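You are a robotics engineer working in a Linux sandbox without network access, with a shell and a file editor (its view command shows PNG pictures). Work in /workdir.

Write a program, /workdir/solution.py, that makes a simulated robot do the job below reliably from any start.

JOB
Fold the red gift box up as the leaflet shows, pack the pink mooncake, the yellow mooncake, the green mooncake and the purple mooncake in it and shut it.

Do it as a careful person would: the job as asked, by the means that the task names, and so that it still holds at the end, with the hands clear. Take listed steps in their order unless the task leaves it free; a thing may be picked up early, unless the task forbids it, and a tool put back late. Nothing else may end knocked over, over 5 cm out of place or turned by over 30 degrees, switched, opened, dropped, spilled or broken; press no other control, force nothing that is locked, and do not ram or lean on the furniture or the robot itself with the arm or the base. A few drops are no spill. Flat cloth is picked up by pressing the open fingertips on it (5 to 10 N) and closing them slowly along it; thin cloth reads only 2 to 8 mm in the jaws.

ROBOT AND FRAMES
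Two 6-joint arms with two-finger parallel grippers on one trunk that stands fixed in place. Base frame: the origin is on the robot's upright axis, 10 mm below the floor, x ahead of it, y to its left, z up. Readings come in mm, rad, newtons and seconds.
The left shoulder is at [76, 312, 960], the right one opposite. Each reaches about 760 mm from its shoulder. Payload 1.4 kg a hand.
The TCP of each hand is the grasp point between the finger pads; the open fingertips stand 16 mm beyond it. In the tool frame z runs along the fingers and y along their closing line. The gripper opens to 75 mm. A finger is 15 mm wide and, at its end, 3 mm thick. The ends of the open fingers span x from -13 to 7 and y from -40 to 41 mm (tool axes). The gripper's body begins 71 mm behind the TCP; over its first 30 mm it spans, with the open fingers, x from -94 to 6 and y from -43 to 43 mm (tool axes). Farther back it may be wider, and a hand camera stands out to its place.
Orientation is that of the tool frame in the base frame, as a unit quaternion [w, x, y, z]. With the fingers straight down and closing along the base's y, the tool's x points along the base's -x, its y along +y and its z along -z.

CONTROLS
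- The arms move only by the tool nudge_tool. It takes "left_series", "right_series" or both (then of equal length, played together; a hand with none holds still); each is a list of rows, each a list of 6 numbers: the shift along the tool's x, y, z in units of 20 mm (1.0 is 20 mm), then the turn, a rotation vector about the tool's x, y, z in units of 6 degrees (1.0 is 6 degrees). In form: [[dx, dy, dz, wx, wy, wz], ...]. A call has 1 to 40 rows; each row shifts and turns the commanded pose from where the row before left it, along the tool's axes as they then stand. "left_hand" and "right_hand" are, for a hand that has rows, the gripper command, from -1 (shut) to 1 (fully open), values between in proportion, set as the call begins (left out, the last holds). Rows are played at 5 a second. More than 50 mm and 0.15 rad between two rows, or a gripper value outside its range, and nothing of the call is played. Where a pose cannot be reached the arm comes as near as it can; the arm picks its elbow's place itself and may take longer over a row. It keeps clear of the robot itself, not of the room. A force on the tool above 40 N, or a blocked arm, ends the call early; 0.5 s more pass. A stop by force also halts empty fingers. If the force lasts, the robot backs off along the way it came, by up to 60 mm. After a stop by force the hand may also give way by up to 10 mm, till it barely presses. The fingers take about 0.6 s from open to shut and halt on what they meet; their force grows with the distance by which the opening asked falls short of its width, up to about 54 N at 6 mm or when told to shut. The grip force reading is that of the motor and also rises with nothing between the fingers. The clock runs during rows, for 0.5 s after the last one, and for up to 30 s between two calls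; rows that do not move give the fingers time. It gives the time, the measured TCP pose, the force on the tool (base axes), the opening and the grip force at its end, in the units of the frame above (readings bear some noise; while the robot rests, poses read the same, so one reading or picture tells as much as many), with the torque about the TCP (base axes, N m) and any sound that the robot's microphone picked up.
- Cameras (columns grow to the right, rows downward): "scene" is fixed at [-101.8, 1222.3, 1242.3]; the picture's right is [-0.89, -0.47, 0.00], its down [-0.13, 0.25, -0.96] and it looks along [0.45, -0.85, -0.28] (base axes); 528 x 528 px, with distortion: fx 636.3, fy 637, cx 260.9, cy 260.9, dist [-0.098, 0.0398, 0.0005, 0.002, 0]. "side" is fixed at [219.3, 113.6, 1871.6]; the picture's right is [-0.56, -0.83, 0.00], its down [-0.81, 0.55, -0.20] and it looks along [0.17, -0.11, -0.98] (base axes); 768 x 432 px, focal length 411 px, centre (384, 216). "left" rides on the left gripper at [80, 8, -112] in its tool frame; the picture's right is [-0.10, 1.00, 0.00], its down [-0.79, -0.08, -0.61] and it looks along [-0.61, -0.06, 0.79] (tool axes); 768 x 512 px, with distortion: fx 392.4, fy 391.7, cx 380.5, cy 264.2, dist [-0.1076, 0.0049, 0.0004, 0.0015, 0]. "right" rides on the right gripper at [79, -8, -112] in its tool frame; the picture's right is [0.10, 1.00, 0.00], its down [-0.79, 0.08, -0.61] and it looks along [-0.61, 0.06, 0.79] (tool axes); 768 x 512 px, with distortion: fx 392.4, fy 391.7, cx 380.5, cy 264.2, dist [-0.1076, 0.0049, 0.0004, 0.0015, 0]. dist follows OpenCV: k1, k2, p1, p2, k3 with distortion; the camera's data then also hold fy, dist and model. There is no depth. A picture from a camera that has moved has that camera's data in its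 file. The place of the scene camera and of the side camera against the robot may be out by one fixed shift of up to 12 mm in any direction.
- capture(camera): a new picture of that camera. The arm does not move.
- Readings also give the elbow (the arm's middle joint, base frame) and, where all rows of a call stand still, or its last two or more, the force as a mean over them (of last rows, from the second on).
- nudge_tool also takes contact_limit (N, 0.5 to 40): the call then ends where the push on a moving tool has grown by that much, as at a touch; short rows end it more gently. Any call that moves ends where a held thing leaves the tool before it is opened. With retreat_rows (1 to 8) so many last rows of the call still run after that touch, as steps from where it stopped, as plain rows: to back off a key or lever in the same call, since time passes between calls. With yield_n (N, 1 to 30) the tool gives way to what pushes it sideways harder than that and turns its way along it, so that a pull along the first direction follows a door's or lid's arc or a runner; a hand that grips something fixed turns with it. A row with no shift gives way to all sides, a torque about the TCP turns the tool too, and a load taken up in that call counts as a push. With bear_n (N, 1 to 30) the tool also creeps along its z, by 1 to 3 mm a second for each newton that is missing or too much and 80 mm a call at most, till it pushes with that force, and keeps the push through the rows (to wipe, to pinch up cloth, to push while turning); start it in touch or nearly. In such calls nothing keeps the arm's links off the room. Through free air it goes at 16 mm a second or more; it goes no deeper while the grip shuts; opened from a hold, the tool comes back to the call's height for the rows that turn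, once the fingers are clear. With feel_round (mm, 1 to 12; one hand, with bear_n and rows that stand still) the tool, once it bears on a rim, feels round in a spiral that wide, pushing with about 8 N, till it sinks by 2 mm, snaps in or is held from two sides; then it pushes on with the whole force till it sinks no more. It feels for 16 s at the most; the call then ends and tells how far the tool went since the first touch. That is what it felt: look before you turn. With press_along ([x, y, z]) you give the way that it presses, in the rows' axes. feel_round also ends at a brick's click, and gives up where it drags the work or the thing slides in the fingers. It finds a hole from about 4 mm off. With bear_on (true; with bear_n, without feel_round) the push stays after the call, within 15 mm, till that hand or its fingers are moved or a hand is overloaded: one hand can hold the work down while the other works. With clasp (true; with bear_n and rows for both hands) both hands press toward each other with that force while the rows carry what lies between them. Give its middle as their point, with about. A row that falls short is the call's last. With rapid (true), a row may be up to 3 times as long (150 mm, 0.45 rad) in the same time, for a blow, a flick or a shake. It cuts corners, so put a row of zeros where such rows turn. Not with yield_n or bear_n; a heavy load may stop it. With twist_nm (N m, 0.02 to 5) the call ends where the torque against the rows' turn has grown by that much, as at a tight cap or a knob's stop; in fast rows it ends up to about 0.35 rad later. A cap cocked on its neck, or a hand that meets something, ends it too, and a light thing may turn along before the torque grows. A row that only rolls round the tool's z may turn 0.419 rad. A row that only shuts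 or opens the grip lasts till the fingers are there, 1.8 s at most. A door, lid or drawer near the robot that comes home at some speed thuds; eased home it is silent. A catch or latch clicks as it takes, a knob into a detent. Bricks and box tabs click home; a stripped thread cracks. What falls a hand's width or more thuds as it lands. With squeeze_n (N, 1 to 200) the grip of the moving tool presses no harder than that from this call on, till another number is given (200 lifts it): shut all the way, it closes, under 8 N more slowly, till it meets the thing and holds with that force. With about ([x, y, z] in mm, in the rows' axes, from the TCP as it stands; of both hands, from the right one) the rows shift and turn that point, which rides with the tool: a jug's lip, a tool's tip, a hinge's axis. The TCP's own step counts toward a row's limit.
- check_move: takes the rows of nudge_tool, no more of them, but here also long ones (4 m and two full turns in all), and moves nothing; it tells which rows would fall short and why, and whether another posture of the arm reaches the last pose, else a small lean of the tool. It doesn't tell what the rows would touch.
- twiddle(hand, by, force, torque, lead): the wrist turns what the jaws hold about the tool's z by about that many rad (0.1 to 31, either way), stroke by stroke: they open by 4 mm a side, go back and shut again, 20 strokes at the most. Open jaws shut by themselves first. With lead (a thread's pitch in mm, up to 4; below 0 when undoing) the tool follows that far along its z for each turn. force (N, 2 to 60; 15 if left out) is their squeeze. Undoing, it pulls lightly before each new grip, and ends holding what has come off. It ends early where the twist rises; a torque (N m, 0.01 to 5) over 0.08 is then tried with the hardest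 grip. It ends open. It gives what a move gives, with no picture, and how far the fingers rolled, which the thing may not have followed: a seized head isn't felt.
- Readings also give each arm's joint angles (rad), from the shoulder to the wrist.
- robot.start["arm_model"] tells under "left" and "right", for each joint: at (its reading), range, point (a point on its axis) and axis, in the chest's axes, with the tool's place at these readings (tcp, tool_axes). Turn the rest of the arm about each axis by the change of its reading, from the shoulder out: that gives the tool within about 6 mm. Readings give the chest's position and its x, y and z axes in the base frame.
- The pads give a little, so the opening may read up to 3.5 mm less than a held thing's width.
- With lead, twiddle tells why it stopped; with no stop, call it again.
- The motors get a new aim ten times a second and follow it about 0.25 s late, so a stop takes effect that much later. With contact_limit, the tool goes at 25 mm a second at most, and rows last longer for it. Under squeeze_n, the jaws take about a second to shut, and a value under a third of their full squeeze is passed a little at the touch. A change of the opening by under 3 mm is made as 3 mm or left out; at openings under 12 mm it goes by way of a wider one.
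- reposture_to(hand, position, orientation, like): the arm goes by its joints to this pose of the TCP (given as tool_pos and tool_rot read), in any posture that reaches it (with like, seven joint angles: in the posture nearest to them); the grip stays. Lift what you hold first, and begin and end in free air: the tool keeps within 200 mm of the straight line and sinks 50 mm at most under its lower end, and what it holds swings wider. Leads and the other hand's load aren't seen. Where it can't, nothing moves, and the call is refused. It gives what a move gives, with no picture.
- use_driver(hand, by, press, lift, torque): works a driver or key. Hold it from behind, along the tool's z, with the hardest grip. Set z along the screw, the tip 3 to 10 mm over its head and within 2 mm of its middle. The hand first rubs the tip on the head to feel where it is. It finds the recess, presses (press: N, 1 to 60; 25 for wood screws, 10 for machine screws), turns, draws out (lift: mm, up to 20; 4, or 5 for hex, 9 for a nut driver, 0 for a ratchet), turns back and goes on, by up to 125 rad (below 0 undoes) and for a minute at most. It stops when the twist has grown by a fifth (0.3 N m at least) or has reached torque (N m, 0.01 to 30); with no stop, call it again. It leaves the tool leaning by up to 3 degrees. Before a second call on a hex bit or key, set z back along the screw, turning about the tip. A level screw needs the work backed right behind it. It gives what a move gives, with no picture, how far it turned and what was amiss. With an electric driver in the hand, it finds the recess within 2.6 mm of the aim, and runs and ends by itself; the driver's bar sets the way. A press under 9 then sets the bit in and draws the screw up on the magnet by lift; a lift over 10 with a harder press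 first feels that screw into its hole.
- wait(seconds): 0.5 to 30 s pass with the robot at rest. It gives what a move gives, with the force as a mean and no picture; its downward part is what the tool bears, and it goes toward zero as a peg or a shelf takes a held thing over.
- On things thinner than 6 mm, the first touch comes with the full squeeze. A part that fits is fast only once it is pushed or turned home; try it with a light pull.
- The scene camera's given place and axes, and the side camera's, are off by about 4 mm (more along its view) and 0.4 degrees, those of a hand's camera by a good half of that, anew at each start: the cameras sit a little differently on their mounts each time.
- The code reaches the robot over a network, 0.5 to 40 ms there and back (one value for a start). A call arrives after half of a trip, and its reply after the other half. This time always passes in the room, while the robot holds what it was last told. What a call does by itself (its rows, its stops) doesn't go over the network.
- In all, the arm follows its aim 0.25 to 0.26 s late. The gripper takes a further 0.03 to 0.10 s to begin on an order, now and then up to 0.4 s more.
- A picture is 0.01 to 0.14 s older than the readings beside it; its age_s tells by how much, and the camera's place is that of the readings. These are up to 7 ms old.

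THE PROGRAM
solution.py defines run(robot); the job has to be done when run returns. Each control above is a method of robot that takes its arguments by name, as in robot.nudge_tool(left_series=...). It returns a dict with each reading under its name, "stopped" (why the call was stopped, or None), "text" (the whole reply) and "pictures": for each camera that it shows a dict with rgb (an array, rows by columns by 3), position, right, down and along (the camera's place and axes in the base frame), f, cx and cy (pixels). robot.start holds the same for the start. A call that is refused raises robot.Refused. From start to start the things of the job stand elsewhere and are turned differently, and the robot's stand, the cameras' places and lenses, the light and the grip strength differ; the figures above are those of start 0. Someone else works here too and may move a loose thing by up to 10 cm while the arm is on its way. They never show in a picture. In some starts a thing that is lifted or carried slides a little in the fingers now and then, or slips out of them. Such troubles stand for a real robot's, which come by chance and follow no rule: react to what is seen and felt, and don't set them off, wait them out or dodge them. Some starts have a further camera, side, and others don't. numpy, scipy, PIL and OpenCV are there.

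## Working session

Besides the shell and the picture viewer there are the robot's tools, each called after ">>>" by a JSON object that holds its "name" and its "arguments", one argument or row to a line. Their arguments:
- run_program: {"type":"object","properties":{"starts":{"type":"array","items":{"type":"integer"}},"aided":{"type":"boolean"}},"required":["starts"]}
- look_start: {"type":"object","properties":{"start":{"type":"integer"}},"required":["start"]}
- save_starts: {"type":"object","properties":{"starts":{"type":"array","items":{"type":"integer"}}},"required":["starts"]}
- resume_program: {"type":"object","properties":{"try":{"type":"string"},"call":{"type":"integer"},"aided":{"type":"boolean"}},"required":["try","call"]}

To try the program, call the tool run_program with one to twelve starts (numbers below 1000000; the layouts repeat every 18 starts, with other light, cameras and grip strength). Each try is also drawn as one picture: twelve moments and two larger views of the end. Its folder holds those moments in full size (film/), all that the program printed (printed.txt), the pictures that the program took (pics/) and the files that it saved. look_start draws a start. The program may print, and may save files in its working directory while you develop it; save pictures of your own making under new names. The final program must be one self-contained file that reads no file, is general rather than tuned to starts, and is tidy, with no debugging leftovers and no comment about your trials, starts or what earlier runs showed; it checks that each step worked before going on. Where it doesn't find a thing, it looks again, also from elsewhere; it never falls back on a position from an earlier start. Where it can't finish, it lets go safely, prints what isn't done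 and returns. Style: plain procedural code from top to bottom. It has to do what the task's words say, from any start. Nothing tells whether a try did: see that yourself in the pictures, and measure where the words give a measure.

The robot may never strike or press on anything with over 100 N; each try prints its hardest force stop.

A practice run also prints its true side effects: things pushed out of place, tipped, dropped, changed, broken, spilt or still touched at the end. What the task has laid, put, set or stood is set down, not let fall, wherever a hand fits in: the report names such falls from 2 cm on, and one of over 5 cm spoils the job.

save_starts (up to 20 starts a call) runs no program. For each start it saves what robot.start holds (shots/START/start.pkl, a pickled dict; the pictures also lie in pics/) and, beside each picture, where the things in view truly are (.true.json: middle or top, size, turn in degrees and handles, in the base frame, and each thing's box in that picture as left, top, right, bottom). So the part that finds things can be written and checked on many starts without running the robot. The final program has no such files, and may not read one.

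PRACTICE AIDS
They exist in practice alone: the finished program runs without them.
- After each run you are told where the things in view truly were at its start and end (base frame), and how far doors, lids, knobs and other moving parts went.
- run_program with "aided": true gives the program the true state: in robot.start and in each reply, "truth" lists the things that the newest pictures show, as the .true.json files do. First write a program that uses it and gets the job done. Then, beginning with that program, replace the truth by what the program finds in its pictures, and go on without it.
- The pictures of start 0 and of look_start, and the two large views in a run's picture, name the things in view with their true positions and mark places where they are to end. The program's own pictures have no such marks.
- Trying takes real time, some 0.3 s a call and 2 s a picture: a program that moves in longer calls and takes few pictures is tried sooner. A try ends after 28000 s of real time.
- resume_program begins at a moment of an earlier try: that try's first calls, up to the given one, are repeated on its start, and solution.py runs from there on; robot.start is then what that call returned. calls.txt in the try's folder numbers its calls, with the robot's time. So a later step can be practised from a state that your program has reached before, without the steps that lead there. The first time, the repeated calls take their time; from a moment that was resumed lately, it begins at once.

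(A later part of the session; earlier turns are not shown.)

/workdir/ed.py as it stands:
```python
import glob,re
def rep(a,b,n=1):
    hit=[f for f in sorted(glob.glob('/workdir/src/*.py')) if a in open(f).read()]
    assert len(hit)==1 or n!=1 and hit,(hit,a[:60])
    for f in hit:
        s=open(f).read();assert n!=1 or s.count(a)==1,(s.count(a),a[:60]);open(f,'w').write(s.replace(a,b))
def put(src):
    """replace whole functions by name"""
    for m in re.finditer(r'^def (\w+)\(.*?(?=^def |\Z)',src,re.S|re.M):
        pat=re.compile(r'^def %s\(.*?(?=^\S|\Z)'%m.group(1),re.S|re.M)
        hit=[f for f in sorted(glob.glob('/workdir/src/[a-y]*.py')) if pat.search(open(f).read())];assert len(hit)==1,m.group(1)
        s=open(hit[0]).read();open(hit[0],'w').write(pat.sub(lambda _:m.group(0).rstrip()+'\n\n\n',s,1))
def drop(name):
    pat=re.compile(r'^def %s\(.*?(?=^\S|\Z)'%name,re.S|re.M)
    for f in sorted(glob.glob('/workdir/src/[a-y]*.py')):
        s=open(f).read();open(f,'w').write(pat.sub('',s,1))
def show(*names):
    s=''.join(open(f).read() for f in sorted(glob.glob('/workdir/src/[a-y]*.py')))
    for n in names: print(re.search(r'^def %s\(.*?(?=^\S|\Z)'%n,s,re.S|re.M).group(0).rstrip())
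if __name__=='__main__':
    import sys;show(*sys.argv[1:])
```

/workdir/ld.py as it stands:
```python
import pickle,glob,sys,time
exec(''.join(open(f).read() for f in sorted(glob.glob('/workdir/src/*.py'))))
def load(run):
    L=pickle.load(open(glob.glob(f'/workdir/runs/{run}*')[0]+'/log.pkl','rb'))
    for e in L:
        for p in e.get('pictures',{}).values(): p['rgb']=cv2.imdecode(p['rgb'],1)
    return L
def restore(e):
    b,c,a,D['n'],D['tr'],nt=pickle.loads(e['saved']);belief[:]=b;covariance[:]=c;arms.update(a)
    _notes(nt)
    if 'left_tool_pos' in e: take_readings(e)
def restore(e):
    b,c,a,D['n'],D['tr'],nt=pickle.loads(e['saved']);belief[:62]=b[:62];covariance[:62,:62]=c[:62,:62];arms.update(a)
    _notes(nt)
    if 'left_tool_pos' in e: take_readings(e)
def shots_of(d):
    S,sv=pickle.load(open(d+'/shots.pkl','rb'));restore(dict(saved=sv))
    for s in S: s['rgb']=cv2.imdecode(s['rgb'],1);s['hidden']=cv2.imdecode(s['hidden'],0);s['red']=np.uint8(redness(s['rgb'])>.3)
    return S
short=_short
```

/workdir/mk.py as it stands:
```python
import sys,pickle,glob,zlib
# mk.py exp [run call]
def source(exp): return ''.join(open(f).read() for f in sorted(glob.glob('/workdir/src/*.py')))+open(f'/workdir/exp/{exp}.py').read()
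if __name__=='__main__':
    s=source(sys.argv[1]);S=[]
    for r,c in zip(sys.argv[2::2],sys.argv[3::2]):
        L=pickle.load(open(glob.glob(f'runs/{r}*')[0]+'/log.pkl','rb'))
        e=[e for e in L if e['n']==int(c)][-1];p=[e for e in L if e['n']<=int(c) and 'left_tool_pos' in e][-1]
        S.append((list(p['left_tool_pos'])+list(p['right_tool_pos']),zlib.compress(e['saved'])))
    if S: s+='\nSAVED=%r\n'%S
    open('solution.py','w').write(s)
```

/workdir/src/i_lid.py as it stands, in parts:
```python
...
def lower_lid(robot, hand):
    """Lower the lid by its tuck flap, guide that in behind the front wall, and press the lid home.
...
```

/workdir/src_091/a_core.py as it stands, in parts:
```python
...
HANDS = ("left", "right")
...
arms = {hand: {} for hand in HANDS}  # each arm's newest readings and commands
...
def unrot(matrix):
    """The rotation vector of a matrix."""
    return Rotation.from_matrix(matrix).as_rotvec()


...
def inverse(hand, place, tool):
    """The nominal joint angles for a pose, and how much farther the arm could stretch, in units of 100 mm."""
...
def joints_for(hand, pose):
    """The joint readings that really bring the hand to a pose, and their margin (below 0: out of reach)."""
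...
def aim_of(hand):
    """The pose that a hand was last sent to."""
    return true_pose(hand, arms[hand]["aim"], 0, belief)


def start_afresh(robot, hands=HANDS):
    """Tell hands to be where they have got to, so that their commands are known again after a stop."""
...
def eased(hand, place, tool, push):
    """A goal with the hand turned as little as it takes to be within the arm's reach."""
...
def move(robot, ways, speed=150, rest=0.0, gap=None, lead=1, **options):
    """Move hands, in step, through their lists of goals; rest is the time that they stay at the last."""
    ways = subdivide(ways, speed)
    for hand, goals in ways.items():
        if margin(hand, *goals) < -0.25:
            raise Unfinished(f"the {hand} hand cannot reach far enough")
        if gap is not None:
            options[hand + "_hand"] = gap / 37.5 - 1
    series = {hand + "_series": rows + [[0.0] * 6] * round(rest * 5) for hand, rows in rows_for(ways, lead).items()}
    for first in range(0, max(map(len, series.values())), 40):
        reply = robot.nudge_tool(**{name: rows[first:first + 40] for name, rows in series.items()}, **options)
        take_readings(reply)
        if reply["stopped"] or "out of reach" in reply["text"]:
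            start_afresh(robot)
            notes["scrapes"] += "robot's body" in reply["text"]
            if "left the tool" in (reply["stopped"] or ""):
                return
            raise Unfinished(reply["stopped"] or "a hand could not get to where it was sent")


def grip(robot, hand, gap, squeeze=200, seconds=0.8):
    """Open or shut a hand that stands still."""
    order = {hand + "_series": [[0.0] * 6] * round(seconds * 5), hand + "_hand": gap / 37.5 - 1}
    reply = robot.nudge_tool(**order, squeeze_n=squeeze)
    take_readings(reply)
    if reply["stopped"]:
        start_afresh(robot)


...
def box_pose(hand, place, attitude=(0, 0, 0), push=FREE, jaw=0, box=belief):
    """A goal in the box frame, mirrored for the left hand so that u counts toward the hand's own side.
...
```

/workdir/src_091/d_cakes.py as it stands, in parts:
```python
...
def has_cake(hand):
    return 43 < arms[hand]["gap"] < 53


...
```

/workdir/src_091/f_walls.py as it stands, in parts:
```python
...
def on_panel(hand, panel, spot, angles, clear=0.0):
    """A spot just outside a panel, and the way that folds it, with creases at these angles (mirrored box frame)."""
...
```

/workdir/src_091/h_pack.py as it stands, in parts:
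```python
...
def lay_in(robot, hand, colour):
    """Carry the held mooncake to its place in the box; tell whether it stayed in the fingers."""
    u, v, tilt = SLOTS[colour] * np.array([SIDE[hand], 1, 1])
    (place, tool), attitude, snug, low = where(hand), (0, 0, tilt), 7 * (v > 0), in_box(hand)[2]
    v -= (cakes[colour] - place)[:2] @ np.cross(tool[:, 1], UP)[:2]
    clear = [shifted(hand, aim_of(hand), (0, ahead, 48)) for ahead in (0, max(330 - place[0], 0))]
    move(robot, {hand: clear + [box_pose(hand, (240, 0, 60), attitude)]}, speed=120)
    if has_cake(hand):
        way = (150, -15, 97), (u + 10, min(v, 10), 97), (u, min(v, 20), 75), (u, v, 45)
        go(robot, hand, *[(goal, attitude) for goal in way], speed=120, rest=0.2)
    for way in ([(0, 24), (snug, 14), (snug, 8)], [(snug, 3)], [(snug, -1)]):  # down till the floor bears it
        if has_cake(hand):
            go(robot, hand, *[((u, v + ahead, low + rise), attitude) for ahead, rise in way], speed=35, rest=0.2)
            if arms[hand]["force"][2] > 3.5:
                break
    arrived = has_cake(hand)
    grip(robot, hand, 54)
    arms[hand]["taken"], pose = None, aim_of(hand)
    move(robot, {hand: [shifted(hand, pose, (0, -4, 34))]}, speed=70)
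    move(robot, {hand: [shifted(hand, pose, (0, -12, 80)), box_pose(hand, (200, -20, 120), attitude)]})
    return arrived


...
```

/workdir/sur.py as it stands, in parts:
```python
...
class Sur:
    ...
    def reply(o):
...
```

```bash
cd /workdir && python3 - <<'E'
from ed import *
rep('''    if reply["stopped"]:
        start_afresh(robot)
''','''    if reply["stopped"] or "out of reach" in reply["text"]:
        start_afresh(robot, HANDS if reply["stopped"] else [hand])
''')
E
python3 mk.py r 092_start217 247 092_start253 261
```

```text
(no output)
```

>>> {"name": "resume_program", "arguments": {
  "try": "092_start217",
  "call": 247,
  "aided": true
}}

```text
start 217: the program ran to its end; ended at 481 s after 28 calls; force stops 0; side effects: giftbox front is still touched; picture: runs/095_start217/film.png
truly, at the start (base frame, mm): red gift box middle [333.0, -282.0, 742.0], turned -99.0 degrees; pink mooncake middle [238.0, -540.0, 753.0], turned 10.0 degrees; red gift box inside top [337.0, -283.0, 744.0], turned -99.0 degrees; yellow mooncake middle [509.0, -553.0, 753.0], turned 121.0 degrees; green mooncake middle [643.0, -143.0, 753.0], turned 172.0 degrees; purple mooncake middle [448.0, -28.0, 753.0], turned -154.0 degrees; red gift box right wall top middle [311.0, -430.0, 742.0], turned to 0.0 degrees (shut 90.0, open 0.0); red gift box right inner wall middle [306.0, -462.0, 742.0], turned to 0.0 degrees (shut 90.0, open 0.0); red gift box right outer wall middle [316.0, -398.0, 742.0], turned to 0.0 degrees (shut 90.0, open 0.0); red gift box right front ear middle [226.0, -380.0, 742.0], turned to -0.0 degrees (shut 90.0, open 0.0); red gift box right back ear middle [407.0, -408.0, 742.0], turned to 0.0 degrees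 (shut 90.0, open 0.0); red gift box front wall middle [242.0, -268.0, 742.0], turned to 0.0 degrees (shut 90.0, open 0.0); red gift box back wall middle [425.0, -296.0, 742.0], turned to -0.0 degrees (shut 90.0, open 0.0); red gift box right lid wing middle [503.0, -407.0, 742.0], turned to 0.0 degrees (shut 90.0, open 0.0); red gift box lid middle [516.0, -310.0, 742.0], turned to -0.0 degrees (shut 90.0, open 0.0); red gift box left outer wall middle [351.0, -166.0, 742.0], turned to 0.0 degrees (shut 90.0, open 0.0)
truly, at the end (base frame, mm): red gift box middle [435.0, -159.0, 742.0], turned -101.0 degrees; pink mooncake middle [238.0, -540.0, 753.0], turned 10.0 degrees; red gift box inside top [439.0, -160.0, 744.0], turned -101.0 degrees; yellow mooncake middle [509.0, -553.0, 753.0], turned 121.0 degrees; green mooncake middle [442.0, -635.0, 753.0], turned 140.0 degrees; purple mooncake middle [419.0, -525.0, 753.0], turned 148.0 degrees; red gift box right front ear middle [382.0, -237.0, 771.0], turned to 84.8 degrees (shut 90.0, open 0.0); red gift box front wall middle [371.0, -146.0, 771.0], turned to 87.0 degrees (shut 90.0, open 0.0); red gift box right outer wall middle [414.0, -266.0, 762.0], turned to 43.4 degrees (shut 90.0, open 0.0); red gift box right wall top middle [409.0, -289.0, 784.0], turned to 1.3 degrees (shut 90.0, open 0.0); red gift box right back ear middle [454.0, -253.0, 771.0], turned to 83.4 degrees (shut 90.0, open 0.0); red gift box right inner wall middle [405.0, -311.0, 807.0], turned to 1.3 degrees (shut 90.0, open 0.0); red gift box back wall middle [499.0, -171.0, 771.0], turned to 87.1 degrees (shut 90.0, open 0.0); red gift box left inner wall middle [451.0, -79.0, 773.0], turned to 99.1 degrees (shut 90.0, open 0.0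); red gift box left wall top middle [451.0, -75.0, 801.0], turned to 80.0 degrees (shut 90.0, open 0.0); red gift box left outer wall middle [452.0, -72.0, 771.0], turned to 89.6 degrees (shut 90.0, open 0.0)
truly, parts that move: red gift box right wall top turns from 90 (shut) to 0 (open) degrees: 0 at the start, 0 to 1.3 on the way, 1.3 at the end; red gift box right inner wall turns from 90 (shut) to 0 (open) degrees: 0 at the start, 0 to 1.4 on the way, 1.3 at the end; red gift box right outer wall turns from 90 (shut) to 0 (open) degrees: 0 at the start, 0 to 43.4 on the way, 43.4 at the end; red gift box right front ear turns from 90 (shut) to 0 (open) degrees: -0 at the start, -0 to 85.9 on the way, 84.8 at the end; red gift box right back ear turns from 90 (shut) to 0 (open) degrees: 0 at the start, 0 to 83.4 on the way, 83.4 at the end; red gift box front wall turns from 90 (shut) to 0 (open) degrees: 0 at the start, 0 to 89.5 on the way, 87 at the end; red gift box back wall turns from 90 (shut) to 0 (open) degrees: -0 at the start, -0 to 87.1 on the way, 87.1 at the end; red gift box right lid wing turns from 90 (shut) to 0 (open) degrees: 0 at the start, 0 to 18.2 on the way, 18.2 at the end
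```

```bash
cd /workdir && ./w 095_start217 250 345 f | cut -c1-140
```

```text
250 roll_in l(116 5 76)e(-11 0 4)F(1 0 -1)g52.0/0 BW=83 LBE=90 LFE=90 LIW=6 LOW=90 LWT=8 
251 roll_in l(81 5 57)e(-9 -2 -3)F(1 -1 1)g52.2/1 LIW=13 LWT=79 
252 roll_in l(86 5 20)e(-16 8 12)F(1 -3 2)g52.1/1 BW=85 LIW=34 LOW=88 LWT=92 
253 grip l (26,) (78 11 33) g24.4/3 LIW=49 LOW=90 LWT=98 
254 roll_in l(82 0 4)e(-6 12 22)F(3 -4 4)g24.2/3 LIW=55 
 SOUND ["left: row 1 (row 1: the arm can't take that pose from this posture; short by 0.0 mm and 0.07 rad)"]
256 grip l (30,) (76 11 24) g30.5/0 LIW=48 
257 roll_in l(82 0 4)e(-7 10 13)F(0 0 2)g27.7/1 LIW=56 
258 grip l (0, 45, 1.2) (77 9 16) g21.2/50 LIW=68 LWT=94 
259 grip l (0, 4, 1.2) (77 10 16) g21.7/8 
260 grip l (0, 45, 1.2) (78 10 16) g20.4/42 LIW=73 LWT=91 
261 grip l (0, 4, 1.2) (78 10 16) g20.7/7 
262 grip l (0, 45, 1.2) (78 10 16) g18.8/50 LIW=80 LWT=86 
263 grip l (0, 4, 1.2) (78 10 16) g19.1/7 
264 grip l (0, 45, 1.2) (79 10 16) g16.7/50 LIW=88 LWT=80 
265 grip l (0, 4, 1.2) (79 10 16) g17.1/7 
266 grip l (0, 45, 1.2) (83 10 16) g8.7/51 LIW=109 LWT=71 
267 grip l (0, 4, 1.2) (83 10 16) g9.3/8 
268 roll_in l(85 24 12)e(1 -9 0)F(-2 -1 1)g9.5/5 LIW=106 LWT=75 
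 SOUND ['heard: click, click']
269 roll_in l(85 28 15)e(1 -14 -7)F(-3 -2 5)g9.5/5 LIW=100 LWT=80 
270 roll_in l(85 13 10)e(-1 2 1)F(-1 2 0)g9.3/4 BW=87 
271 grip l (40,) (84 12 9) g40.4/0 
272 roll_in l(150 -20 130)e(4 7 0)F(0 3 1)g40.4/0 
275 LOOK (59 100) e(0.0 1.0 -0.6) LOW=90+0 LWT=80+0 LIW=99-0
END t=481 BL=719,-532,873/-127 BW=87 FW=87 GM=442,-635,753/140 L=2 LBE=90 LFE=90 LIW=99 LLW=1 LOW=90 LWT=80 PM=238,-540,753/10 PM=419,-525,7
```

```bash
cd /workdir && grep -h LIM runs/092_start253/out.txt | cut -c1-130; grep -c LIM runs/092*/out.txt; grep -h "LIM-0.[1-9]" runs/092_start2{00,12,13,14,15,16,33,35}/out.txt | cut -c1-100;  cat > t.py <<'E'
from ld import *
L=pickle.load(open('runs/092_start253/log.pkl','rb'))
restore([e for e in L if e['n']==254][-1])
def face(a, force=0.0, u=45):
    place, normal = on_panel('left', "back wall", (u, 175), {"back wall": a}, 7)
    return place, (0, 66, 0), normal * force
for g in (((200,70,150),(0,60,0)),face(61,u=160),face(61),face(88),((110, 95, 40), (0, 52, 0)),((0, 73, 1), (8, 52, 0))):
    p=box_pose('left',*g);print(np.round(joints_for('left',p)[0],2).tolist(),inverse('left',*p[:2])[1], np.degrees(unrot(eased('left',*p)[1]@p[1].T)))
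E
python3 t.py
```

```text
44 stand_b l(395 -45 185)e(0 -4 -2)F(0 -2 -1) r(90 27 186)e(0 -1 -1)F(0 -2 0)LIM-0.09   
86 drag l(107 -15 16)e(-1 -2 1)F(0 1 1) r(107 14 17)e(-1 -3 -3)F(-1 0 1)LIM-0.13   
87 drag l(107 -15 2)e(3 -7 -4)F(-2 1 5) r(107 14 3)e(1 -1 0)F(0 1 5)LIM-0.13   
88 drag l(185 15 2)e(11 0 -5)F(-5 2 7) r(29 50 3)e(-1 5 2)F(3 -2 8)LIM-0.13 RGB=377,-217,749/-99  
90 stand_b l(324 -30 185)e(1 2 0)F(0 0 -1) r(163 30 185)e(1 -1 0)F(-2 -2 0)LIM-0.12   
99 stand_b l(250 -15 185)e(4 4 0)F(0 0 -1) r(238 33 185)e(1 0 0)F(-2 -2 -1)LIM-0.19   
117 stand_b l(252 -19 185)e(2 0 -1)F(0 2 1) r(234 37 185)e(1 -1 0)F(0 -3 -1)LIM-0.18   
122 lift_ba r(145 190 85)e(0 -9 -11)F(2 4 -2)LIM-0.21   
126 lift_ba r(135 190 49)e(0 -2 -2)F(1 2 1)LIM-0.15   
127 lift_ba r(65 190 38)e(3 -2 -6)F(2 4 -2)LIM-0.08 RLW=20  
130 lift_ba r(149 106 144)e(0 1 0)F(1 2 -1)LIM-0.26 BW=47  
132 stand_b l(252 -20 185)e(2 2 1)F(-1 -4 -1) r(234 37 185)e(-1 1 2)F(1 3 0)LIM-0.18   
144 lift_fr l(42 -43 21)e(0 11 -2)F(1 -3 4)g2.4/50LIM-0.33 FW=127 RGB=437,-130,749/-87  
150 stand_b l(250 -15 185)e(2 1 0)F(-1 -3 -2) r(238 33 185)e(-2 -1 0)F(-3 -3 -1)LIM-0.19   
155 set_bac l(160 165 59)e(0 -4 0)F(1 -5 0)LIM-0.59   
159 set_bac l(50 26 109)e(-1 -7 -6)F(-1 3 0)LIM-0.59 BW=119 L=5 RGB=428,-142,749/-99  
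167 stand_b l(251 -16 185)e(-1 0 2)F(0 3 0) r(236 35 185)e(-2 -2 -2)F(0 0 -2)LIM-0.18   
181 push_ea l(215 104 80)e(0 1 2)F(0 -4 0)LIM-0.35 LOW=-4 LWT=10  
182 push_ea l(122 104 23)e(-2 -1 5)F(1 -6 1)LIM-0.29 LOW=0 LWT=0  
183 push_ea l(55 39 23)e(0 3 2)F(1 -1 1)LIM-0.01 BW=72 LBE=141  
203 stand_b r(231 41 185)e(0 -1 -5)F(-2 -3 -1)LIM-0.20   
207 push_ea r(215 108 80)e(0 -3 0)F(-2 -3 1)LIM-0.33   
208 push_ea r(122 108 23)e(-3 -2 -5)F(2 3 -1)LIM-0.17   
217 stand_b r(232 41 185)e(-2 -1 -1)F(-1 0 -2)LIM-0.20   
222 lift_ou r(220 -22 95)e(0 -2 -1)F(0 0 0)LIM-0.02   
230 stand_b r(232 42 185)e(0 1 0)F(0 -1 -1)LIM-0.20   
255 straigh l(45 123 96)e(2 -1 8)F(2 -5 1)LIM-0.50 BW=80 LBE=79 RGB=437,-142,749/-101  
256 straigh l(45 74 112)e(1 -3 -10)F(0 1 0)LIM-0.00 BW=92 LBE=88 LLW=3 RBE=88 ROW=44  
257 straigh l(200 70 150)e(-1 3 1)F(-1 1 -1)LIM-0.18 BW=86 LLW=1 LOW=42 LWT=7 RBE=83  
313 stand_b r(230 38 185)e(-2 -1 -1)F(-2 -3 -1)LIM-0.20   
330 stand_b r(229 40 185)e(-2 -2 1)F(-2 -2 -1)LIM-0.20 BW=89  
337 stand_b l(255 -44 185)e(3 -1 1)F(1 -3 -1) r(228 39 185)e(-1 -1 1)F(0 -1 -1)LIM-0.20   
356 stand_b l(253 -46 185)e(2 0 0)F(0 -3 0) r(229 40 185)e(-1 -1 0)F(-2 -2 -1)LIM-0.20   
387 stand_b l(256 -43 185)e(2 0 1)F(-1 -3 -1) r(228 37 185)e(-1 -1 -2)F(-1 -3 -1)LIM-0.20   
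406 stand_b l(256 -43 185)e(2 0 1)F(0 -3 -1) r(228 37 185)e(-2 -1 -2)F(-2 -3 0)LIM-0.20   
426 stand_b l(254 -44 185)e(2 0 1)F(0 -1 0) r(228 39 185)e(1 0 -2)F(-2 -4 -1)LIM-0.20   
440 twist_f l(137 93 151)e(0 -4 -7)F(0 -6 -1)g40.0/0LIM-0.31   
441 twist_f l(108 87 132)e(0 -3 3)F(1 -5 -1)g40.0/0LIM-0.12   
469 stand_b r(229 44 185)e(0 -1 -1)F(-1 -3 -1)LIM-0.20   
480 stand_b r(226 42 185)e(-2 0 -1)F(-2 -4 -1)LIM-0.20   
491 stand_b r(228 40 185)e(1 0 -1)F(-2 -3 0)LIM-0.20   
495 set_win r(150 72 122)e(2 -5 -6)F(-2 -1 0)g58.4/0LIM-0.30   
496 set_win r(118 72 122)e(1 -4 -5)F(2 2 -1)g58.4/0LIM-0.11   
500 set_win r(220 30 150)e(0 3 1)F(-2 -3 1)LIM-0.19   
501 stand_b r(229 37 185)e(-2 -1 -1)F(0 -1 -1)LIM-0.20   
508 stand_b l(253 -46 185)e(12 -4 -12)F(0 1 -1) r(230 37 185)e(-1 -2 -2)F(1 1 0)LIM-0.20   
513 lower_l l(110 95 40)e(-1 -4 6)F(1 -5 0)LIM-0.61   
516 lower_l l(5 80 14)e(-3 2 16)F(1 -3 1)LIM-0.48 L=35 TF=58  
517 lower_l l(0 73 1)e(-1 11 26)F(2 -3 3)LIM-0.43   
525 stand_b l(252 -49 185)e(6 -4 -5)F(-1 3 0) r(231 35 185)e(1 -2 -3)F(-2 -2 0)LIM-0.20   
runs/092_start200/out.txt:2
runs/092_start212/out.txt:11
runs/092_start213/out.txt:2
runs/092_start214/out.txt:1
runs/092_start215/out.txt:6
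runs/092_start216/out.txt:1
runs/092_start217/out.txt:36
runs/092_start233/out.txt:4
runs/092_start235/out.txt:5
runs/092_start253/out.txt:50
168 set_bac r(160 164 60)e(1 -3 -5)F(0 -5 0)LIM-0.14   
266 straigh l(45 121 96)e(0 -3 -6)F(0 -2 -1)LIM-0.13 LBE=77  
554 withdra l(274 25 274)e(1 0 1)F(-1 0 -2)g20.1/0LIM-0.30   
556 withdra r(275 -4 274)e(-1 -3 -1)F(-1 0 -2)g20.1/0LIM-0.19   
622 withdra l(273 35 272)e(-1 -1 1)F(0 -1 0)g20.1/0LIM-0.30 L=8  
624 withdra r(276 -13 273)e(0 -2 0)F(-1 1 -1)g20.1/0LIM-0.18   
690 withdra l(271 43 274)e(0 0 2)F(0 0 -1)g20.1/0LIM-0.30 L=8  
692 withdra r(273 -20 273)e(0 -1 0)F(0 1 0)g20.1/0LIM-0.18   
46 stand_b l(-85 351 185)e(1 2 -1)F(2 0 -1) r(-42 -122 185)e(1 0 0)F(-3 2 -1)LIM-0.26   
77 stand_b l(87 266 185)e(-1 4 -2)F(1 0 -2) r(81 -194 185)e(1 -1 0)F(-3 1 0)LIM-0.23   
86 stand_b l(135 205 185)e(-1 4 0)F(0 -1 0) r(151 -193 185)e(3 -1 0)F(-3 0 0)LIM-0.15   
169 set_bac r(160 163 62)e(-1 3 4)F(-1 -5 0)LIM-0.17   
178 set_bac r(160 165 58)e(1 -2 1)F(-1 -4 0)LIM-0.11 L=-1  
46 stand_b l(-89 352 185)e(0 1 0)F(4 1 -1) r(-35 -122 185)e(0 0 -2)F(-2 2 0)LIM-0.22   
79 stand_b l(87 266 185)e(-3 3 -1)F(0 0 -1) r(82 -194 185)e(2 -4 0)F(-3 1 0)LIM-0.17   
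88 stand_b l(133 206 185)e(-1 2 -1)F(1 -1 -1) r(149 -195 185)e(3 -3 -1)F(-2 0 -1)LIM-0.10   
171 set_bac r(160 166 57)e(2 -2 3)F(0 -4 1)LIM-0.16 L=-1  
[0.2, 1.35, 0.25, 1.41, 0.52, 0.08] -0.23644655617240345 [ 0. -0.  4.]
[0.25, 1.5, 0.25, 1.14, 0.42, 0.22] -0.6048836038025354 [ 0. -0. 12.]
[0.43, 1.51, 0.24, 0.77, 0.49, 0.6] -0.5719008090759587 [ 0. -0. 12.]
[0.45, 1.37, 0.48, 0.64, 0.5, 0.64] -0.08919693785720824 [ 0. -0.  2.]
[0.38, 1.53, 0.24, 1.03, 0.68, 0.34] -0.3719146474920933 [-0.  0.  8.]
[0.57, 1.6, 0.24, 0.75, 0.76, 0.47] -0.375134202791055 [-0.  0. 10.]
```

```bash
cd /workdir && cat src/d_cakes.py src/b_table.py
```

```text
# ---------------------------------------------------------------- handling the mooncakes
# A grasp is a mooncake's x and y, and the yaw and tilt of the hand round it.

def points_in(solids):
    """Points spread through convex solids."""
    lines = [np.linspace(solid, point, 7).reshape(-1, 3) for solid in solids for point in solid]
    return np.unique(np.vstack(lines).round(), axis=0)


FINGER_POINTS = points_in(FINGER)
BODY_POINTS = points_in(HAND_BODY)
CAKE_SQUEEZE = 4


def obstacles(wanted, berth=15):
    """A map of the heights that a hand has to stay above on its way to a mooncake."""
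    heights = np.zeros(GRID.shape[:2], np.float32)
    for colour in cakes.keys() - {wanted}:
        mark(heights, cake_corners(cakes[colour]), 26)
    berth += 3 * notes["scrapes"]  # round the robot's body and the arms' mounts
    heights[(GRID[..., 0] < CHEST + berth) & (abs(GRID[..., 1]) < 440 + berth)] = 885 + berth - belief[2]
    heights[np.hypot(GRID[..., 0] - 70, abs(GRID[..., 1]) - 300) < 75 + berth] = 999
    return widened(np.max([heights, footprint(belief), notes["leaflet"]], axis=0), 5)


def clearance(goal, gap, heights):
    """How far a hand at this goal stays above a map of heights."""
    fingers = [(FINGER_POINTS + [0, gap / 2, 0]) * [1, s, 1] for s in (-1, 1)]
    points = goal[0] + np.vstack(fingers + [BODY_POINTS]) @ goal[1].T
    return (points[:, 2] - belief[2] - pick(heights, cells(points))).min()


def over(grasp, height=0, back=0):
    """A goal for a hand that holds a mooncake this high above the table, or is drawn back from there."""
    x, y, yaw, tilt = grasp
    tool = turn("z", yaw) @ turn("y", -tilt) @ DOWN
    return [x, y, belief[2]] + turn("z", yaw) @ [-tilt / 7, 0, 10 + height] - back * tool[:, 2], tool, FREE


def bearing_of(hand, place):
    """The direction from an arm's mount to a place."""
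    return np.degrees(np.arctan2(place[1] + 300 * SIDE[hand], place[0] - 60))


def stretch_to(hand, places):
    """The distance from an arm's mount to places."""
    return np.hypot(places[..., 0] - 60, places[..., 1] + 300 * SIDE[hand])


def grasp_for(hand, cake, tilts, heights, slant=0):
    """The first grasp with which a hand gets round a mooncake, or None."""
    yaws = sorted(cake[2] + np.arange(0, 360, 90), key=lambda yaw: abs(wrap(yaw - bearing_of(hand, cake))))
    for tilt, yaw in product(tilts, yaws[:3]):
        grasp = (*cake[:2], yaw + slant, tilt)
        if margin(hand, over(grasp)) > 0.02 and clearance(over(grasp), 70, heights) > 2:
            return grasp


def keep_track(shots):
    """Note the mooncakes that are plainly not where they were."""
    for colour in cakes:
        cake = spot_cake(shots, colour)
        if cake is not None and 35 < np.linalg.norm((cake - cakes[colour])[:2]) < 200:
            say('   TRACK', colour, cake - cakes[colour])
            cakes[colour] = cake


def has_cake(hand):
    return 43 < arms[hand]["gap"] < 53


def watch_cake(robot, hand, colour):
    """Follow a mooncake with a hand's camera till it lies still; tell whether it is in view."""
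    for _ in range(8):
        before, cake = cakes[colour], spot_cake([photograph(robot, hand)], colour)
        say('   spot', colour, cake if cake is None else cake - cakes[colour])
        if cake is None:
            return False
        cakes[colour] = cake
        if np.linalg.norm((cake - before)[:2]) < 2:
            break
        robot.wait(seconds=0.5)
    return True


def take_cake(robot, hand, colour, grasp):
    """Take hold of a mooncake; tell whether that worked. If not, its place has been looked up again."""
    heights, believed = obstacles(colour), cakes[colour]
    back = next((back for back in (50, 25) if clearance(over(grasp, 15, back + 10), 70, heights) > 2), 0)
    high, low = (over(grasp, rise + (30 if back else 45), back) for rise in (60, 0))
    move(robot, {hand: [high, low]}, gap=70, squeeze_n=200, speed=200, rest=0.2)
    if watch_cake(robot, hand, colour):
        shift = cakes[colour] - believed
        if np.linalg.norm(shift[:2]) > 15 or abs(wrap(shift[2], 90)) > 12:
            move(robot, {hand: [high]})
            return False
        grasp = (*cakes[colour][:2], grasp[2] + wrap(shift[2], 90), grasp[3])
        move(robot, {hand: [over(grasp, 28), over(grasp)]}, speed=50, rest=0.2)
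        grip(robot, hand, 0, CAKE_SQUEEZE, 2.4)
        if has_cake(hand):
            arms[hand]["taken"] = colour, grasp
            return True
        grip(robot, hand, 75)
    move(robot, {hand: [over(grasp, 65), over(grasp, 140)]})
    find_cake(robot, colour)
    return False


def spare_place(hand, colour, tilt, allowed, heights):
    """A grasp that sets a mooncake down at an allowed place, if possible near, roomy and handy; or None."""
    places = GRID[::3, ::3][allowed[::3, ::3]]
    away = {name: np.linalg.norm(places - cake[:2], axis=1) for name, cake in cakes.items()}
    crowding = sum(np.maximum(100 - away[name], 0) * (name != colour) for name in cakes)
    stretch = stretch_to(hand, places)
    order = np.argsort(away[colour] + 10 * crowding + 300 * (stretch > 495 + 2 * SLOTS[colour][2]))
    for place, swing in product(places[order][((crowding < 22) & (stretch < 640))[order]], (0, -45, 45)):
        grasp = grasp_for(hand, (*place, bearing_of(hand, place) + swing), [tilt], heights)
        if grasp:
            return grasp


def plan_move(colour, zone):
    """A hand, the colour and the grasps at both ends, for moving a mooncake well into a zone of the map; or None."""
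    heights, hands = obstacles(colour), sorted(HANDS, key=lambda hand: stretch_to(hand, cakes[colour]))
    zone = zone & (on_table(GRID) > 30) & (widened(notes["leaflet"], 40) == 0)
    allowed = widened(np.uint8(~zone), 15) == 0
    for around in (obstacles(colour, berth) for berth in (15, 5, 0)):
        for hand, slant, tilt in product(hands, (0, -15, 15), (15, 25, 35, 42, 48, -10, -20)):
            grasp = grasp_for(hand, cakes[colour], [tilt], around, slant)
            place = grasp and spare_place(hand, colour, tilt, allowed, heights)
            if place:
                return hand, colour, grasp, place


def set_down(robot, hand, colour, place, height=44):
    """Carry the held mooncake to a place on the table; tell whether it stayed in the fingers."""
    move(robot, {hand: [shifted(hand, aim_of(hand), height * UP), over(place, height), over(place, 18)]},
         speed=120, rest=0.2)
    if has_cake(hand):
        move(robot, {hand: [over(place, -1)]}, speed=35, rest=0.2)
        cakes[colour] = np.array(place[:3])
    arrived, arms[hand]["taken"] = has_cake(hand), None
    grip(robot, hand, 64)
    move(robot, {hand: [shifted(hand, aim_of(hand), rise * UP) for rise in (35, 120)]})
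    return arrived


def move_cake(robot, hand, colour, grasp, place):
    """Try to move a mooncake to another place on the table."""
    if take_cake(robot, hand, colour, grasp) and not set_down(robot, hand, colour, place):
        find_cake(robot, colour)
    park(robot, [hand])


# ---------------------------------------------------------------- seeing the table and what stands on it
# A map has a pixel for each cell of the plane of the table, with rows along x and columns along y.

CELL = 5
GRID = np.stack(np.meshgrid(np.arange(0, 1000, CELL), np.arange(-900, 900, CELL), indexing="ij"), -1).astype(float)
CHEST = 165  # how far ahead the robot's body ends
LEAFLET_WIDTH = 420
CAKE = corners((-24, 24), (-24, 24), (0, 24))
CAKE_HUES = {"pink": (346, 22, 0.15), "yellow": (47, 18, 0.3),  # hue, its spread, least saturation
             "green": (115, 35, 0.16), "purple": (272, 32, 0.17)}


def cells(points):
    """Places on the table as pixels of a map."""
    return (points[..., 1::-1] - GRID[0, 0, ::-1]) / CELL


def lifted(places, height=0.0):
    """Points this high over places on the table."""
    return np.concatenate([places, np.full(places.shape[:-1] + (1,), belief[2] + height)], -1)


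def widened(heights, length):
    """A map with everything on it grown by this length all round."""
    return cv2.dilate(heights, np.ones([2 * length // CELL + 1] * 2))


def mark(heights, points, height):
    """Draw a convex thing on a map."""
    cv2.fillConvexPoly(heights, cv2.convexHull(np.int32(cells(points).round())), height)


def footprint(state):
    """A map of how high the card stands over each place."""
    heights = np.zeros(GRID.shape[:2], np.float32)
    for face in sorted(placed(FACES, state), key=lambda face: face[:, 2].max()):
        mark(heights, face, face[:, 2].max() - state[2])
    return heights


def colour_steps(shots):
    """A map of the changes of colour along x and y on which the shots agree at the table's height."""
    total, views = 0, 0
    for shot in shots:
        pixels = project(shot, camera_pose(shot, belief), lifted(GRID))
        seen = cv2.erode(np.float32(pick(shot["hidden"], pixels, 1) == 0), np.ones((7, 7)))[..., None]
        smooth = cv2.GaussianBlur(np.float32(shot["rgb"]), (0, 0), 1)
        plan = np.log(cv2.remap(smooth, np.float32(pixels), None, cv2.INTER_LINEAR) + 10)
        steps = np.dstack(np.gradient(cv2.GaussianBlur(plan - 0.7 * plan.mean(-1)[..., None], (0, 0), 1), axis=(0, 1)))
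        total, views = total + seen * steps / np.maximum(np.linalg.norm(steps, axis=-1)[..., None], 0.02), views + seen
    return total / (views + 1) * (widened(footprint(belief), 20) == 0)[..., None]


def find_table(shots):
    """Note the table's near and side edges, and a map of the leaflet's height, from the lines that they make."""
    steps, middle = colour_steps(shots), (belief[:3] + turn("z", belief[3]) @ [0, 60, 0])[:2]
    local = GRID - [500, 0]
    depth, across = local[:, 0, 0], local[0, :, 1]

    def turned(yaw):
        points = middle + local @ turn("z", -yaw)[:2, :2]
        x, y = (cv2.remap(part, np.float32(cells(points)), None, cv2.INTER_LINEAR) for part in np.split(steps, 2, -1))
        return points, cos(yaw) * x + sin(yaw) * y, cos(yaw) * y - sin(yaw) * x

    tables, leaflets = [], []
    for yaw in range(-55, 56):
        _, ahead, aside = turned(yaw)
        front = np.linalg.norm(ahead[:, abs(across) < 550].sum(1), axis=-1) * (depth < -40) * (depth > -400)
        sides = np.linalg.norm(aside[abs(depth - 100) < 300].sum(0), axis=-1)
        right, left = sides * (across < -250), sides * (across > 250)
        offsets = [depth[front.argmax()], across[right.argmax()], -across[left.argmax()]]
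        tables.append((front.max() + right.max() + left.max(), yaw, offsets))
    _, table_yaw, offsets = max(tables)
    inward = np.array([[1, 0], [0, 1], [0, -1]]) @ turn("z", -table_yaw)[:2, :2]
    notes["edges"] = inward, inward @ middle + offsets
    for yaw in range(table_yaw - 24, table_yaw + 25, 2):
        points, ahead, _ = turned(yaw)
        line = np.linalg.norm(cv2.blur(ahead, (LEAFLET_WIDTH // CELL, 1)), axis=-1)
        line = line * (on_table(points) > 200) * (depth > 120)[:, None]
        leaflets.append((line.max(), yaw, points.reshape(-1, 2)[line.argmax()]))
    _, yaw, foot = max(leaflets)
    behind, along = np.moveaxis((GRID - foot) @ turn("z", yaw)[:2, :2], -1, 0)
    covered = (behind > -15) & (abs(along) < LEAFLET_WIDTH / 2 + 10)
    notes["leaflet"] = np.float32(covered * np.clip(2 * behind + 30, 20, 320))


def on_table(points):
    """How far places lie inside the table's edges."""
    inward, offsets = notes["edges"]
    return (points[..., :2] @ inward.T - offsets).min(-1)


def cake_corners(cake):
    return CAKE @ turn("z", -cake[2]) + [cake[0], cake[1], belief[2]]


def table_colour(shot):
    places = GRID[(on_table(GRID) > 0) & (notes["leaflet"] == 0)][::7]
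    pixels = project(shot, camera_pose(shot, belief), lifted(places))
    columns, rows = np.int32(pixels[pick(shot["hidden"] | shot["red"], pixels, 1) == 0]).T
    return np.median(shot["rgb"][rows, columns], axis=0) if len(rows) > 20 else np.array([160, 155, 140])


def colour_patches(shot, colour, bright=0.0):
    """The outlines of the patches of a mooncake's colour, or of their bright parts; the table is taken as grey."""
    balanced = cv2.GaussianBlur(np.float32(shot["rgb"] / table_colour(shot)), (0, 0), 0.8)
    hue, strength, value = cv2.split(cv2.cvtColor(balanced, cv2.COLOR_RGB2HSV))
    wanted, spread, least = CAKE_HUES[colour]
    strength *= value / (value + 0.15)
    card = cv2.dilate(np.uint8((abs(wrap(hue - 3)) < 10) & (strength > 0.42)), np.ones((5, 5)))
    mask = np.uint8((abs(wrap(hue - wanted)) < spread) & (strength > least) & (card == 0))
    mask = cv2.morphologyEx(mask, cv2.MORPH_OPEN, np.ones((3, 3)))
    mask &= value >= bright * cv2.dilate(value * mask, np.ones((61, 61)))
    outlines = cv2.findContours(mask, cv2.RETR_EXTERNAL, cv2.CHAIN_APPROX_SIMPLE)[0]
    return [cv2.convexHull(outline)[:, 0] for outline in outlines if cv2.contourArea(outline) > 60]


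def sightings(shot, colour):
    """Each place and turn at which a mooncake, or else its lit top, would look like a patch; with its blur in mm."""
    pose, found = camera_pose(shot, belief), []
    places = GRID[(on_table(GRID) > 0) & (notes["leaflet"] < 40) & (np.linalg.norm(GRID, axis=-1) < 900)]
    ways = np.array([cos(np.arange(0, 360, 15)), sin(np.arange(0, 360, 15))])

    def misses(cake, part, extent):
        apart = (project(shot, pose, cake_corners(cake)[part]) @ ways).max(0) - extent
        return apart - np.clip(apart.mean(), -1.5, 1.5)

    for bright, part in ((0, slice(None)), (0.7, slice(1, None, 2))):
        pixels = project(shot, pose, lifted(places, CAKE[part, 2].mean()))
        for outline in colour_patches(shot, colour, bright):
            extent = (outline @ ways).max(0)
            size, middle = extent.mean(), (outline.min(0) + outline.max(0)) / 2
            place = places[np.linalg.norm(pixels - middle, axis=1).argmin()]
            if np.abs(misses([*place, 0], part, extent)).max() < 0.6 * size:
                fits = [least_squares(misses, [*place, yaw], args=(part, extent), max_nfev=15) for yaw in (10, 40, 70)]
                best = min(fits, key=lambda result: result.cost)
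                if best.fun.std() < 0.4 + 0.035 * size and abs(best.fun.mean()) < 0.05 * size:
                    found.append((best.x, 28 / size * (1 + bright + best.fun.std())))
        if found:
            break
    return found


def spot_cake(shots, colour):
    """The place and turn of a mooncake on which most shots agree, from the sharpest of them; or None."""
    seen = [sighting for shot in shots for sighting in sightings(shot, colour)]
    if seen:
        groups = [[other for other in seen if np.linalg.norm((other[0] - cake)[:2]) < 35] for cake, _ in seen]
        group = max(groups, key=lambda group: sum(1 / blur for _, blur in group))
        return min(group, key=lambda sighting: sighting[1])[0]
```

```bash
cd /workdir && python3 - <<'E'
from ed import *
rep('''def set_down(robot, hand, colour, place, height=44):''','''def release_cake(robot, hand, colour, gap):
    """Open a hand that has carried a mooncake; tell whether that was still in its fingers."""
    arrived, arms[hand]["taken"] = has_cake(hand), None
    if not arrived:
        print(f"Trouble: the {colour} mooncake slipped out of the fingers")
    grip(robot, hand, gap)
    return arrived


def set_down(robot, hand, colour, place, height=44):''')
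rep('''    arrived, arms[hand]["taken"] = has_cake(hand), None
    grip(robot, hand, 64)
''','''    arrived = release_cake(robot, hand, colour, 64)
''')
rep('''    arrived = has_cake(hand)
    grip(robot, hand, 54)
    arms[hand]["taken"], pose = None, aim_of(hand)
''','''    arrived = release_cake(robot, hand, colour, 54)
    pose = aim_of(hand)
''')
E
python3 mk.py j 092_start212 498 092_start212 532
```

```text
(no output)
```

>>> {"name": "resume_program", "arguments": {
  "try": "092_start212",
  "call": 498,
  "aided": true
}}

```text
start 212: the program ran to its end; ended at 883 s after 21 calls; force stops 0; side effects: none; picture: runs/096_start212/film.png
truly, at the start (base frame, mm): red gift box middle [362.0, -106.0, 745.0], turned -130.0 degrees; pink mooncake middle [478.0, -470.0, 756.0], turned 40.0 degrees; red gift box inside top [365.0, -109.0, 747.0], turned -130.0 degrees; yellow mooncake middle [574.0, -379.0, 756.0], turned -66.0 degrees; green mooncake middle [573.0, 190.0, 756.0], turned 16.0 degrees; purple mooncake middle [694.0, 225.0, 756.0], turned 127.0 degrees; red gift box right inner wall middle [246.0, -246.0, 745.0], turned to 0.0 degrees (shut 90.0, open 0.0); red gift box right wall top middle [266.0, -222.0, 745.0], turned to 0.0 degrees (shut 90.0, open 0.0); red gift box right back ear middle [360.0, -252.0, 745.0], turned to 0.0 degrees (shut 90.0, open 0.0); red gift box right lid wing middle [442.0, -301.0, 745.0], turned to 0.0 degrees (shut 90.0, open 0.0); red gift box right outer wall middle [287.0, -197.0, 745.0], turned to 0.0 degrees (shut 90.0, open 0.0); red gift box left front ear middle [363.0, 40.0, 745.0], turned to -0.0 degrees (shut 90.0, open 0.0)
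truly, at the end (base frame, mm): red gift box middle [405.0, 5.0, 745.0], turned -89.0 degrees; red gift box left wall top middle [404.0, 90.0, 803.0], turned to 85.8 degrees (shut 90.0, open 0.0); red gift box right wall top middle [406.0, -80.0, 804.0], turned to 80.2 degrees (shut 90.0, open 0.0); red gift box left outer wall middle [404.0, 94.0, 774.0], turned to 89.5 degrees (shut 90.0, open 0.0); red gift box left inner wall middle [404.0, 87.0, 775.0], turned to 93.4 degrees (shut 90.0, open 0.0); red gift box right outer wall middle [406.0, -83.0, 774.0], turned to 89.6 degrees (shut 90.0, open 0.0); red gift box right inner wall middle [406.0, -76.0, 776.0], turned to 99.0 degrees (shut 90.0, open 0.0)
truly, parts that move: red gift box right inner wall turns from 90 (shut) to 0 (open) degrees: 0 at the start, 0 to 109.8 on the way, 99 at the end; red gift box right wall top turns from 90 (shut) to 0 (open) degrees: 0 at the start, 0 to 98.2 on the way, 80.2 at the end; red gift box right back ear turns from 90 (shut) to 0 (open) degrees: 0 at the start, -52.3 to 139.6 on the way, 89.6 at the end; red gift box right lid wing turns from 90 (shut) to 0 (open) degrees: 0 at the start, 0 to 172 on the way, 96.9 at the end; red gift box right outer wall turns from 90 (shut) to 0 (open) degrees: 0 at the start, 0 to 90.6 on the way, 89.6 at the end; red gift box left front ear turns from 90 (shut) to 0 (open) degrees: -0 at the start, -0 to 153.8 on the way, 89.6 at the end; red gift box right front ear turns from 90 (shut) to 0 (open) degrees: -0 at the start, -0 to 151.7 on the way, 89.6 at the end; red gift box back wall turns from 90 (shut) to 0 (open) degrees: -0 at the start, -0.1 to 155.2 on the way, 91.3 at the end
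```

```bash
cd /workdir && ./w 096_start212 499 645 f | cut -c1-140
```

```text
502 LOOK (62 100 100) e(1.5 0.8 -0.7) TF=47+64
503 lower_l l(110 95 40)e(1 -6 0)F(1 0 0) L=-4 
504 lower_l r(2 80 237)e(-3 -1 0)F(3 -4 -2)g50.0/0 
505 lower_l r(5 -25 173)e(3 0 -2)F(-1 2 1)g50.0/0 BW=91 L=37 TF=59 
506 lower_l l(5 80 14)e(-2 0 4)F(0 0 1) 
507 lower_l l(0 73 1)e(0 -1 3)F(0 0 1) 
508 bear_do l(0 72 4)e(4 2 -9)F(0 1 12) 
509 lower_l r(5 -33 120)e(3 -2 -5)F(0 -3 3)g50.3/1 L=47 TF=110 
510 lower_l r(4 -38 112)e(5 3 -2)F(0 -4 3)g36.4/2 L=52 TF=115 
511 lower_l r(1 -53 63)e(6 3 -5)F(2 -2 7)g35.7/0 L=91 TF=89 
512 lower_l r(0 -48 120)e(2 -1 -4)F(0 0 0)g35.7/0 
513 lower_l r(40 -20 190)e(3 6 0)F(-1 3 1)g35.7/0 
514 let_go l(145 92 44)e(1 7 2)F(0 -3 1) 
518 LOOK (49 97 100) e(1.0 1.2 -0.7) L=91+2 TF=89+1
END t=883 BL=797,-87,876/-95 BW=91 FW=89 GM=443,36,759/0 L=91 LBE=90 LFE=90 LIW=93 LLW=97 LOW=90 LWT=86 PM=383,37,759/91 PM=443,-25,759/90 R
```

```bash
cd /workdir && python3 mk.py j && cp -r src src_097
```

```text
(no output)
```

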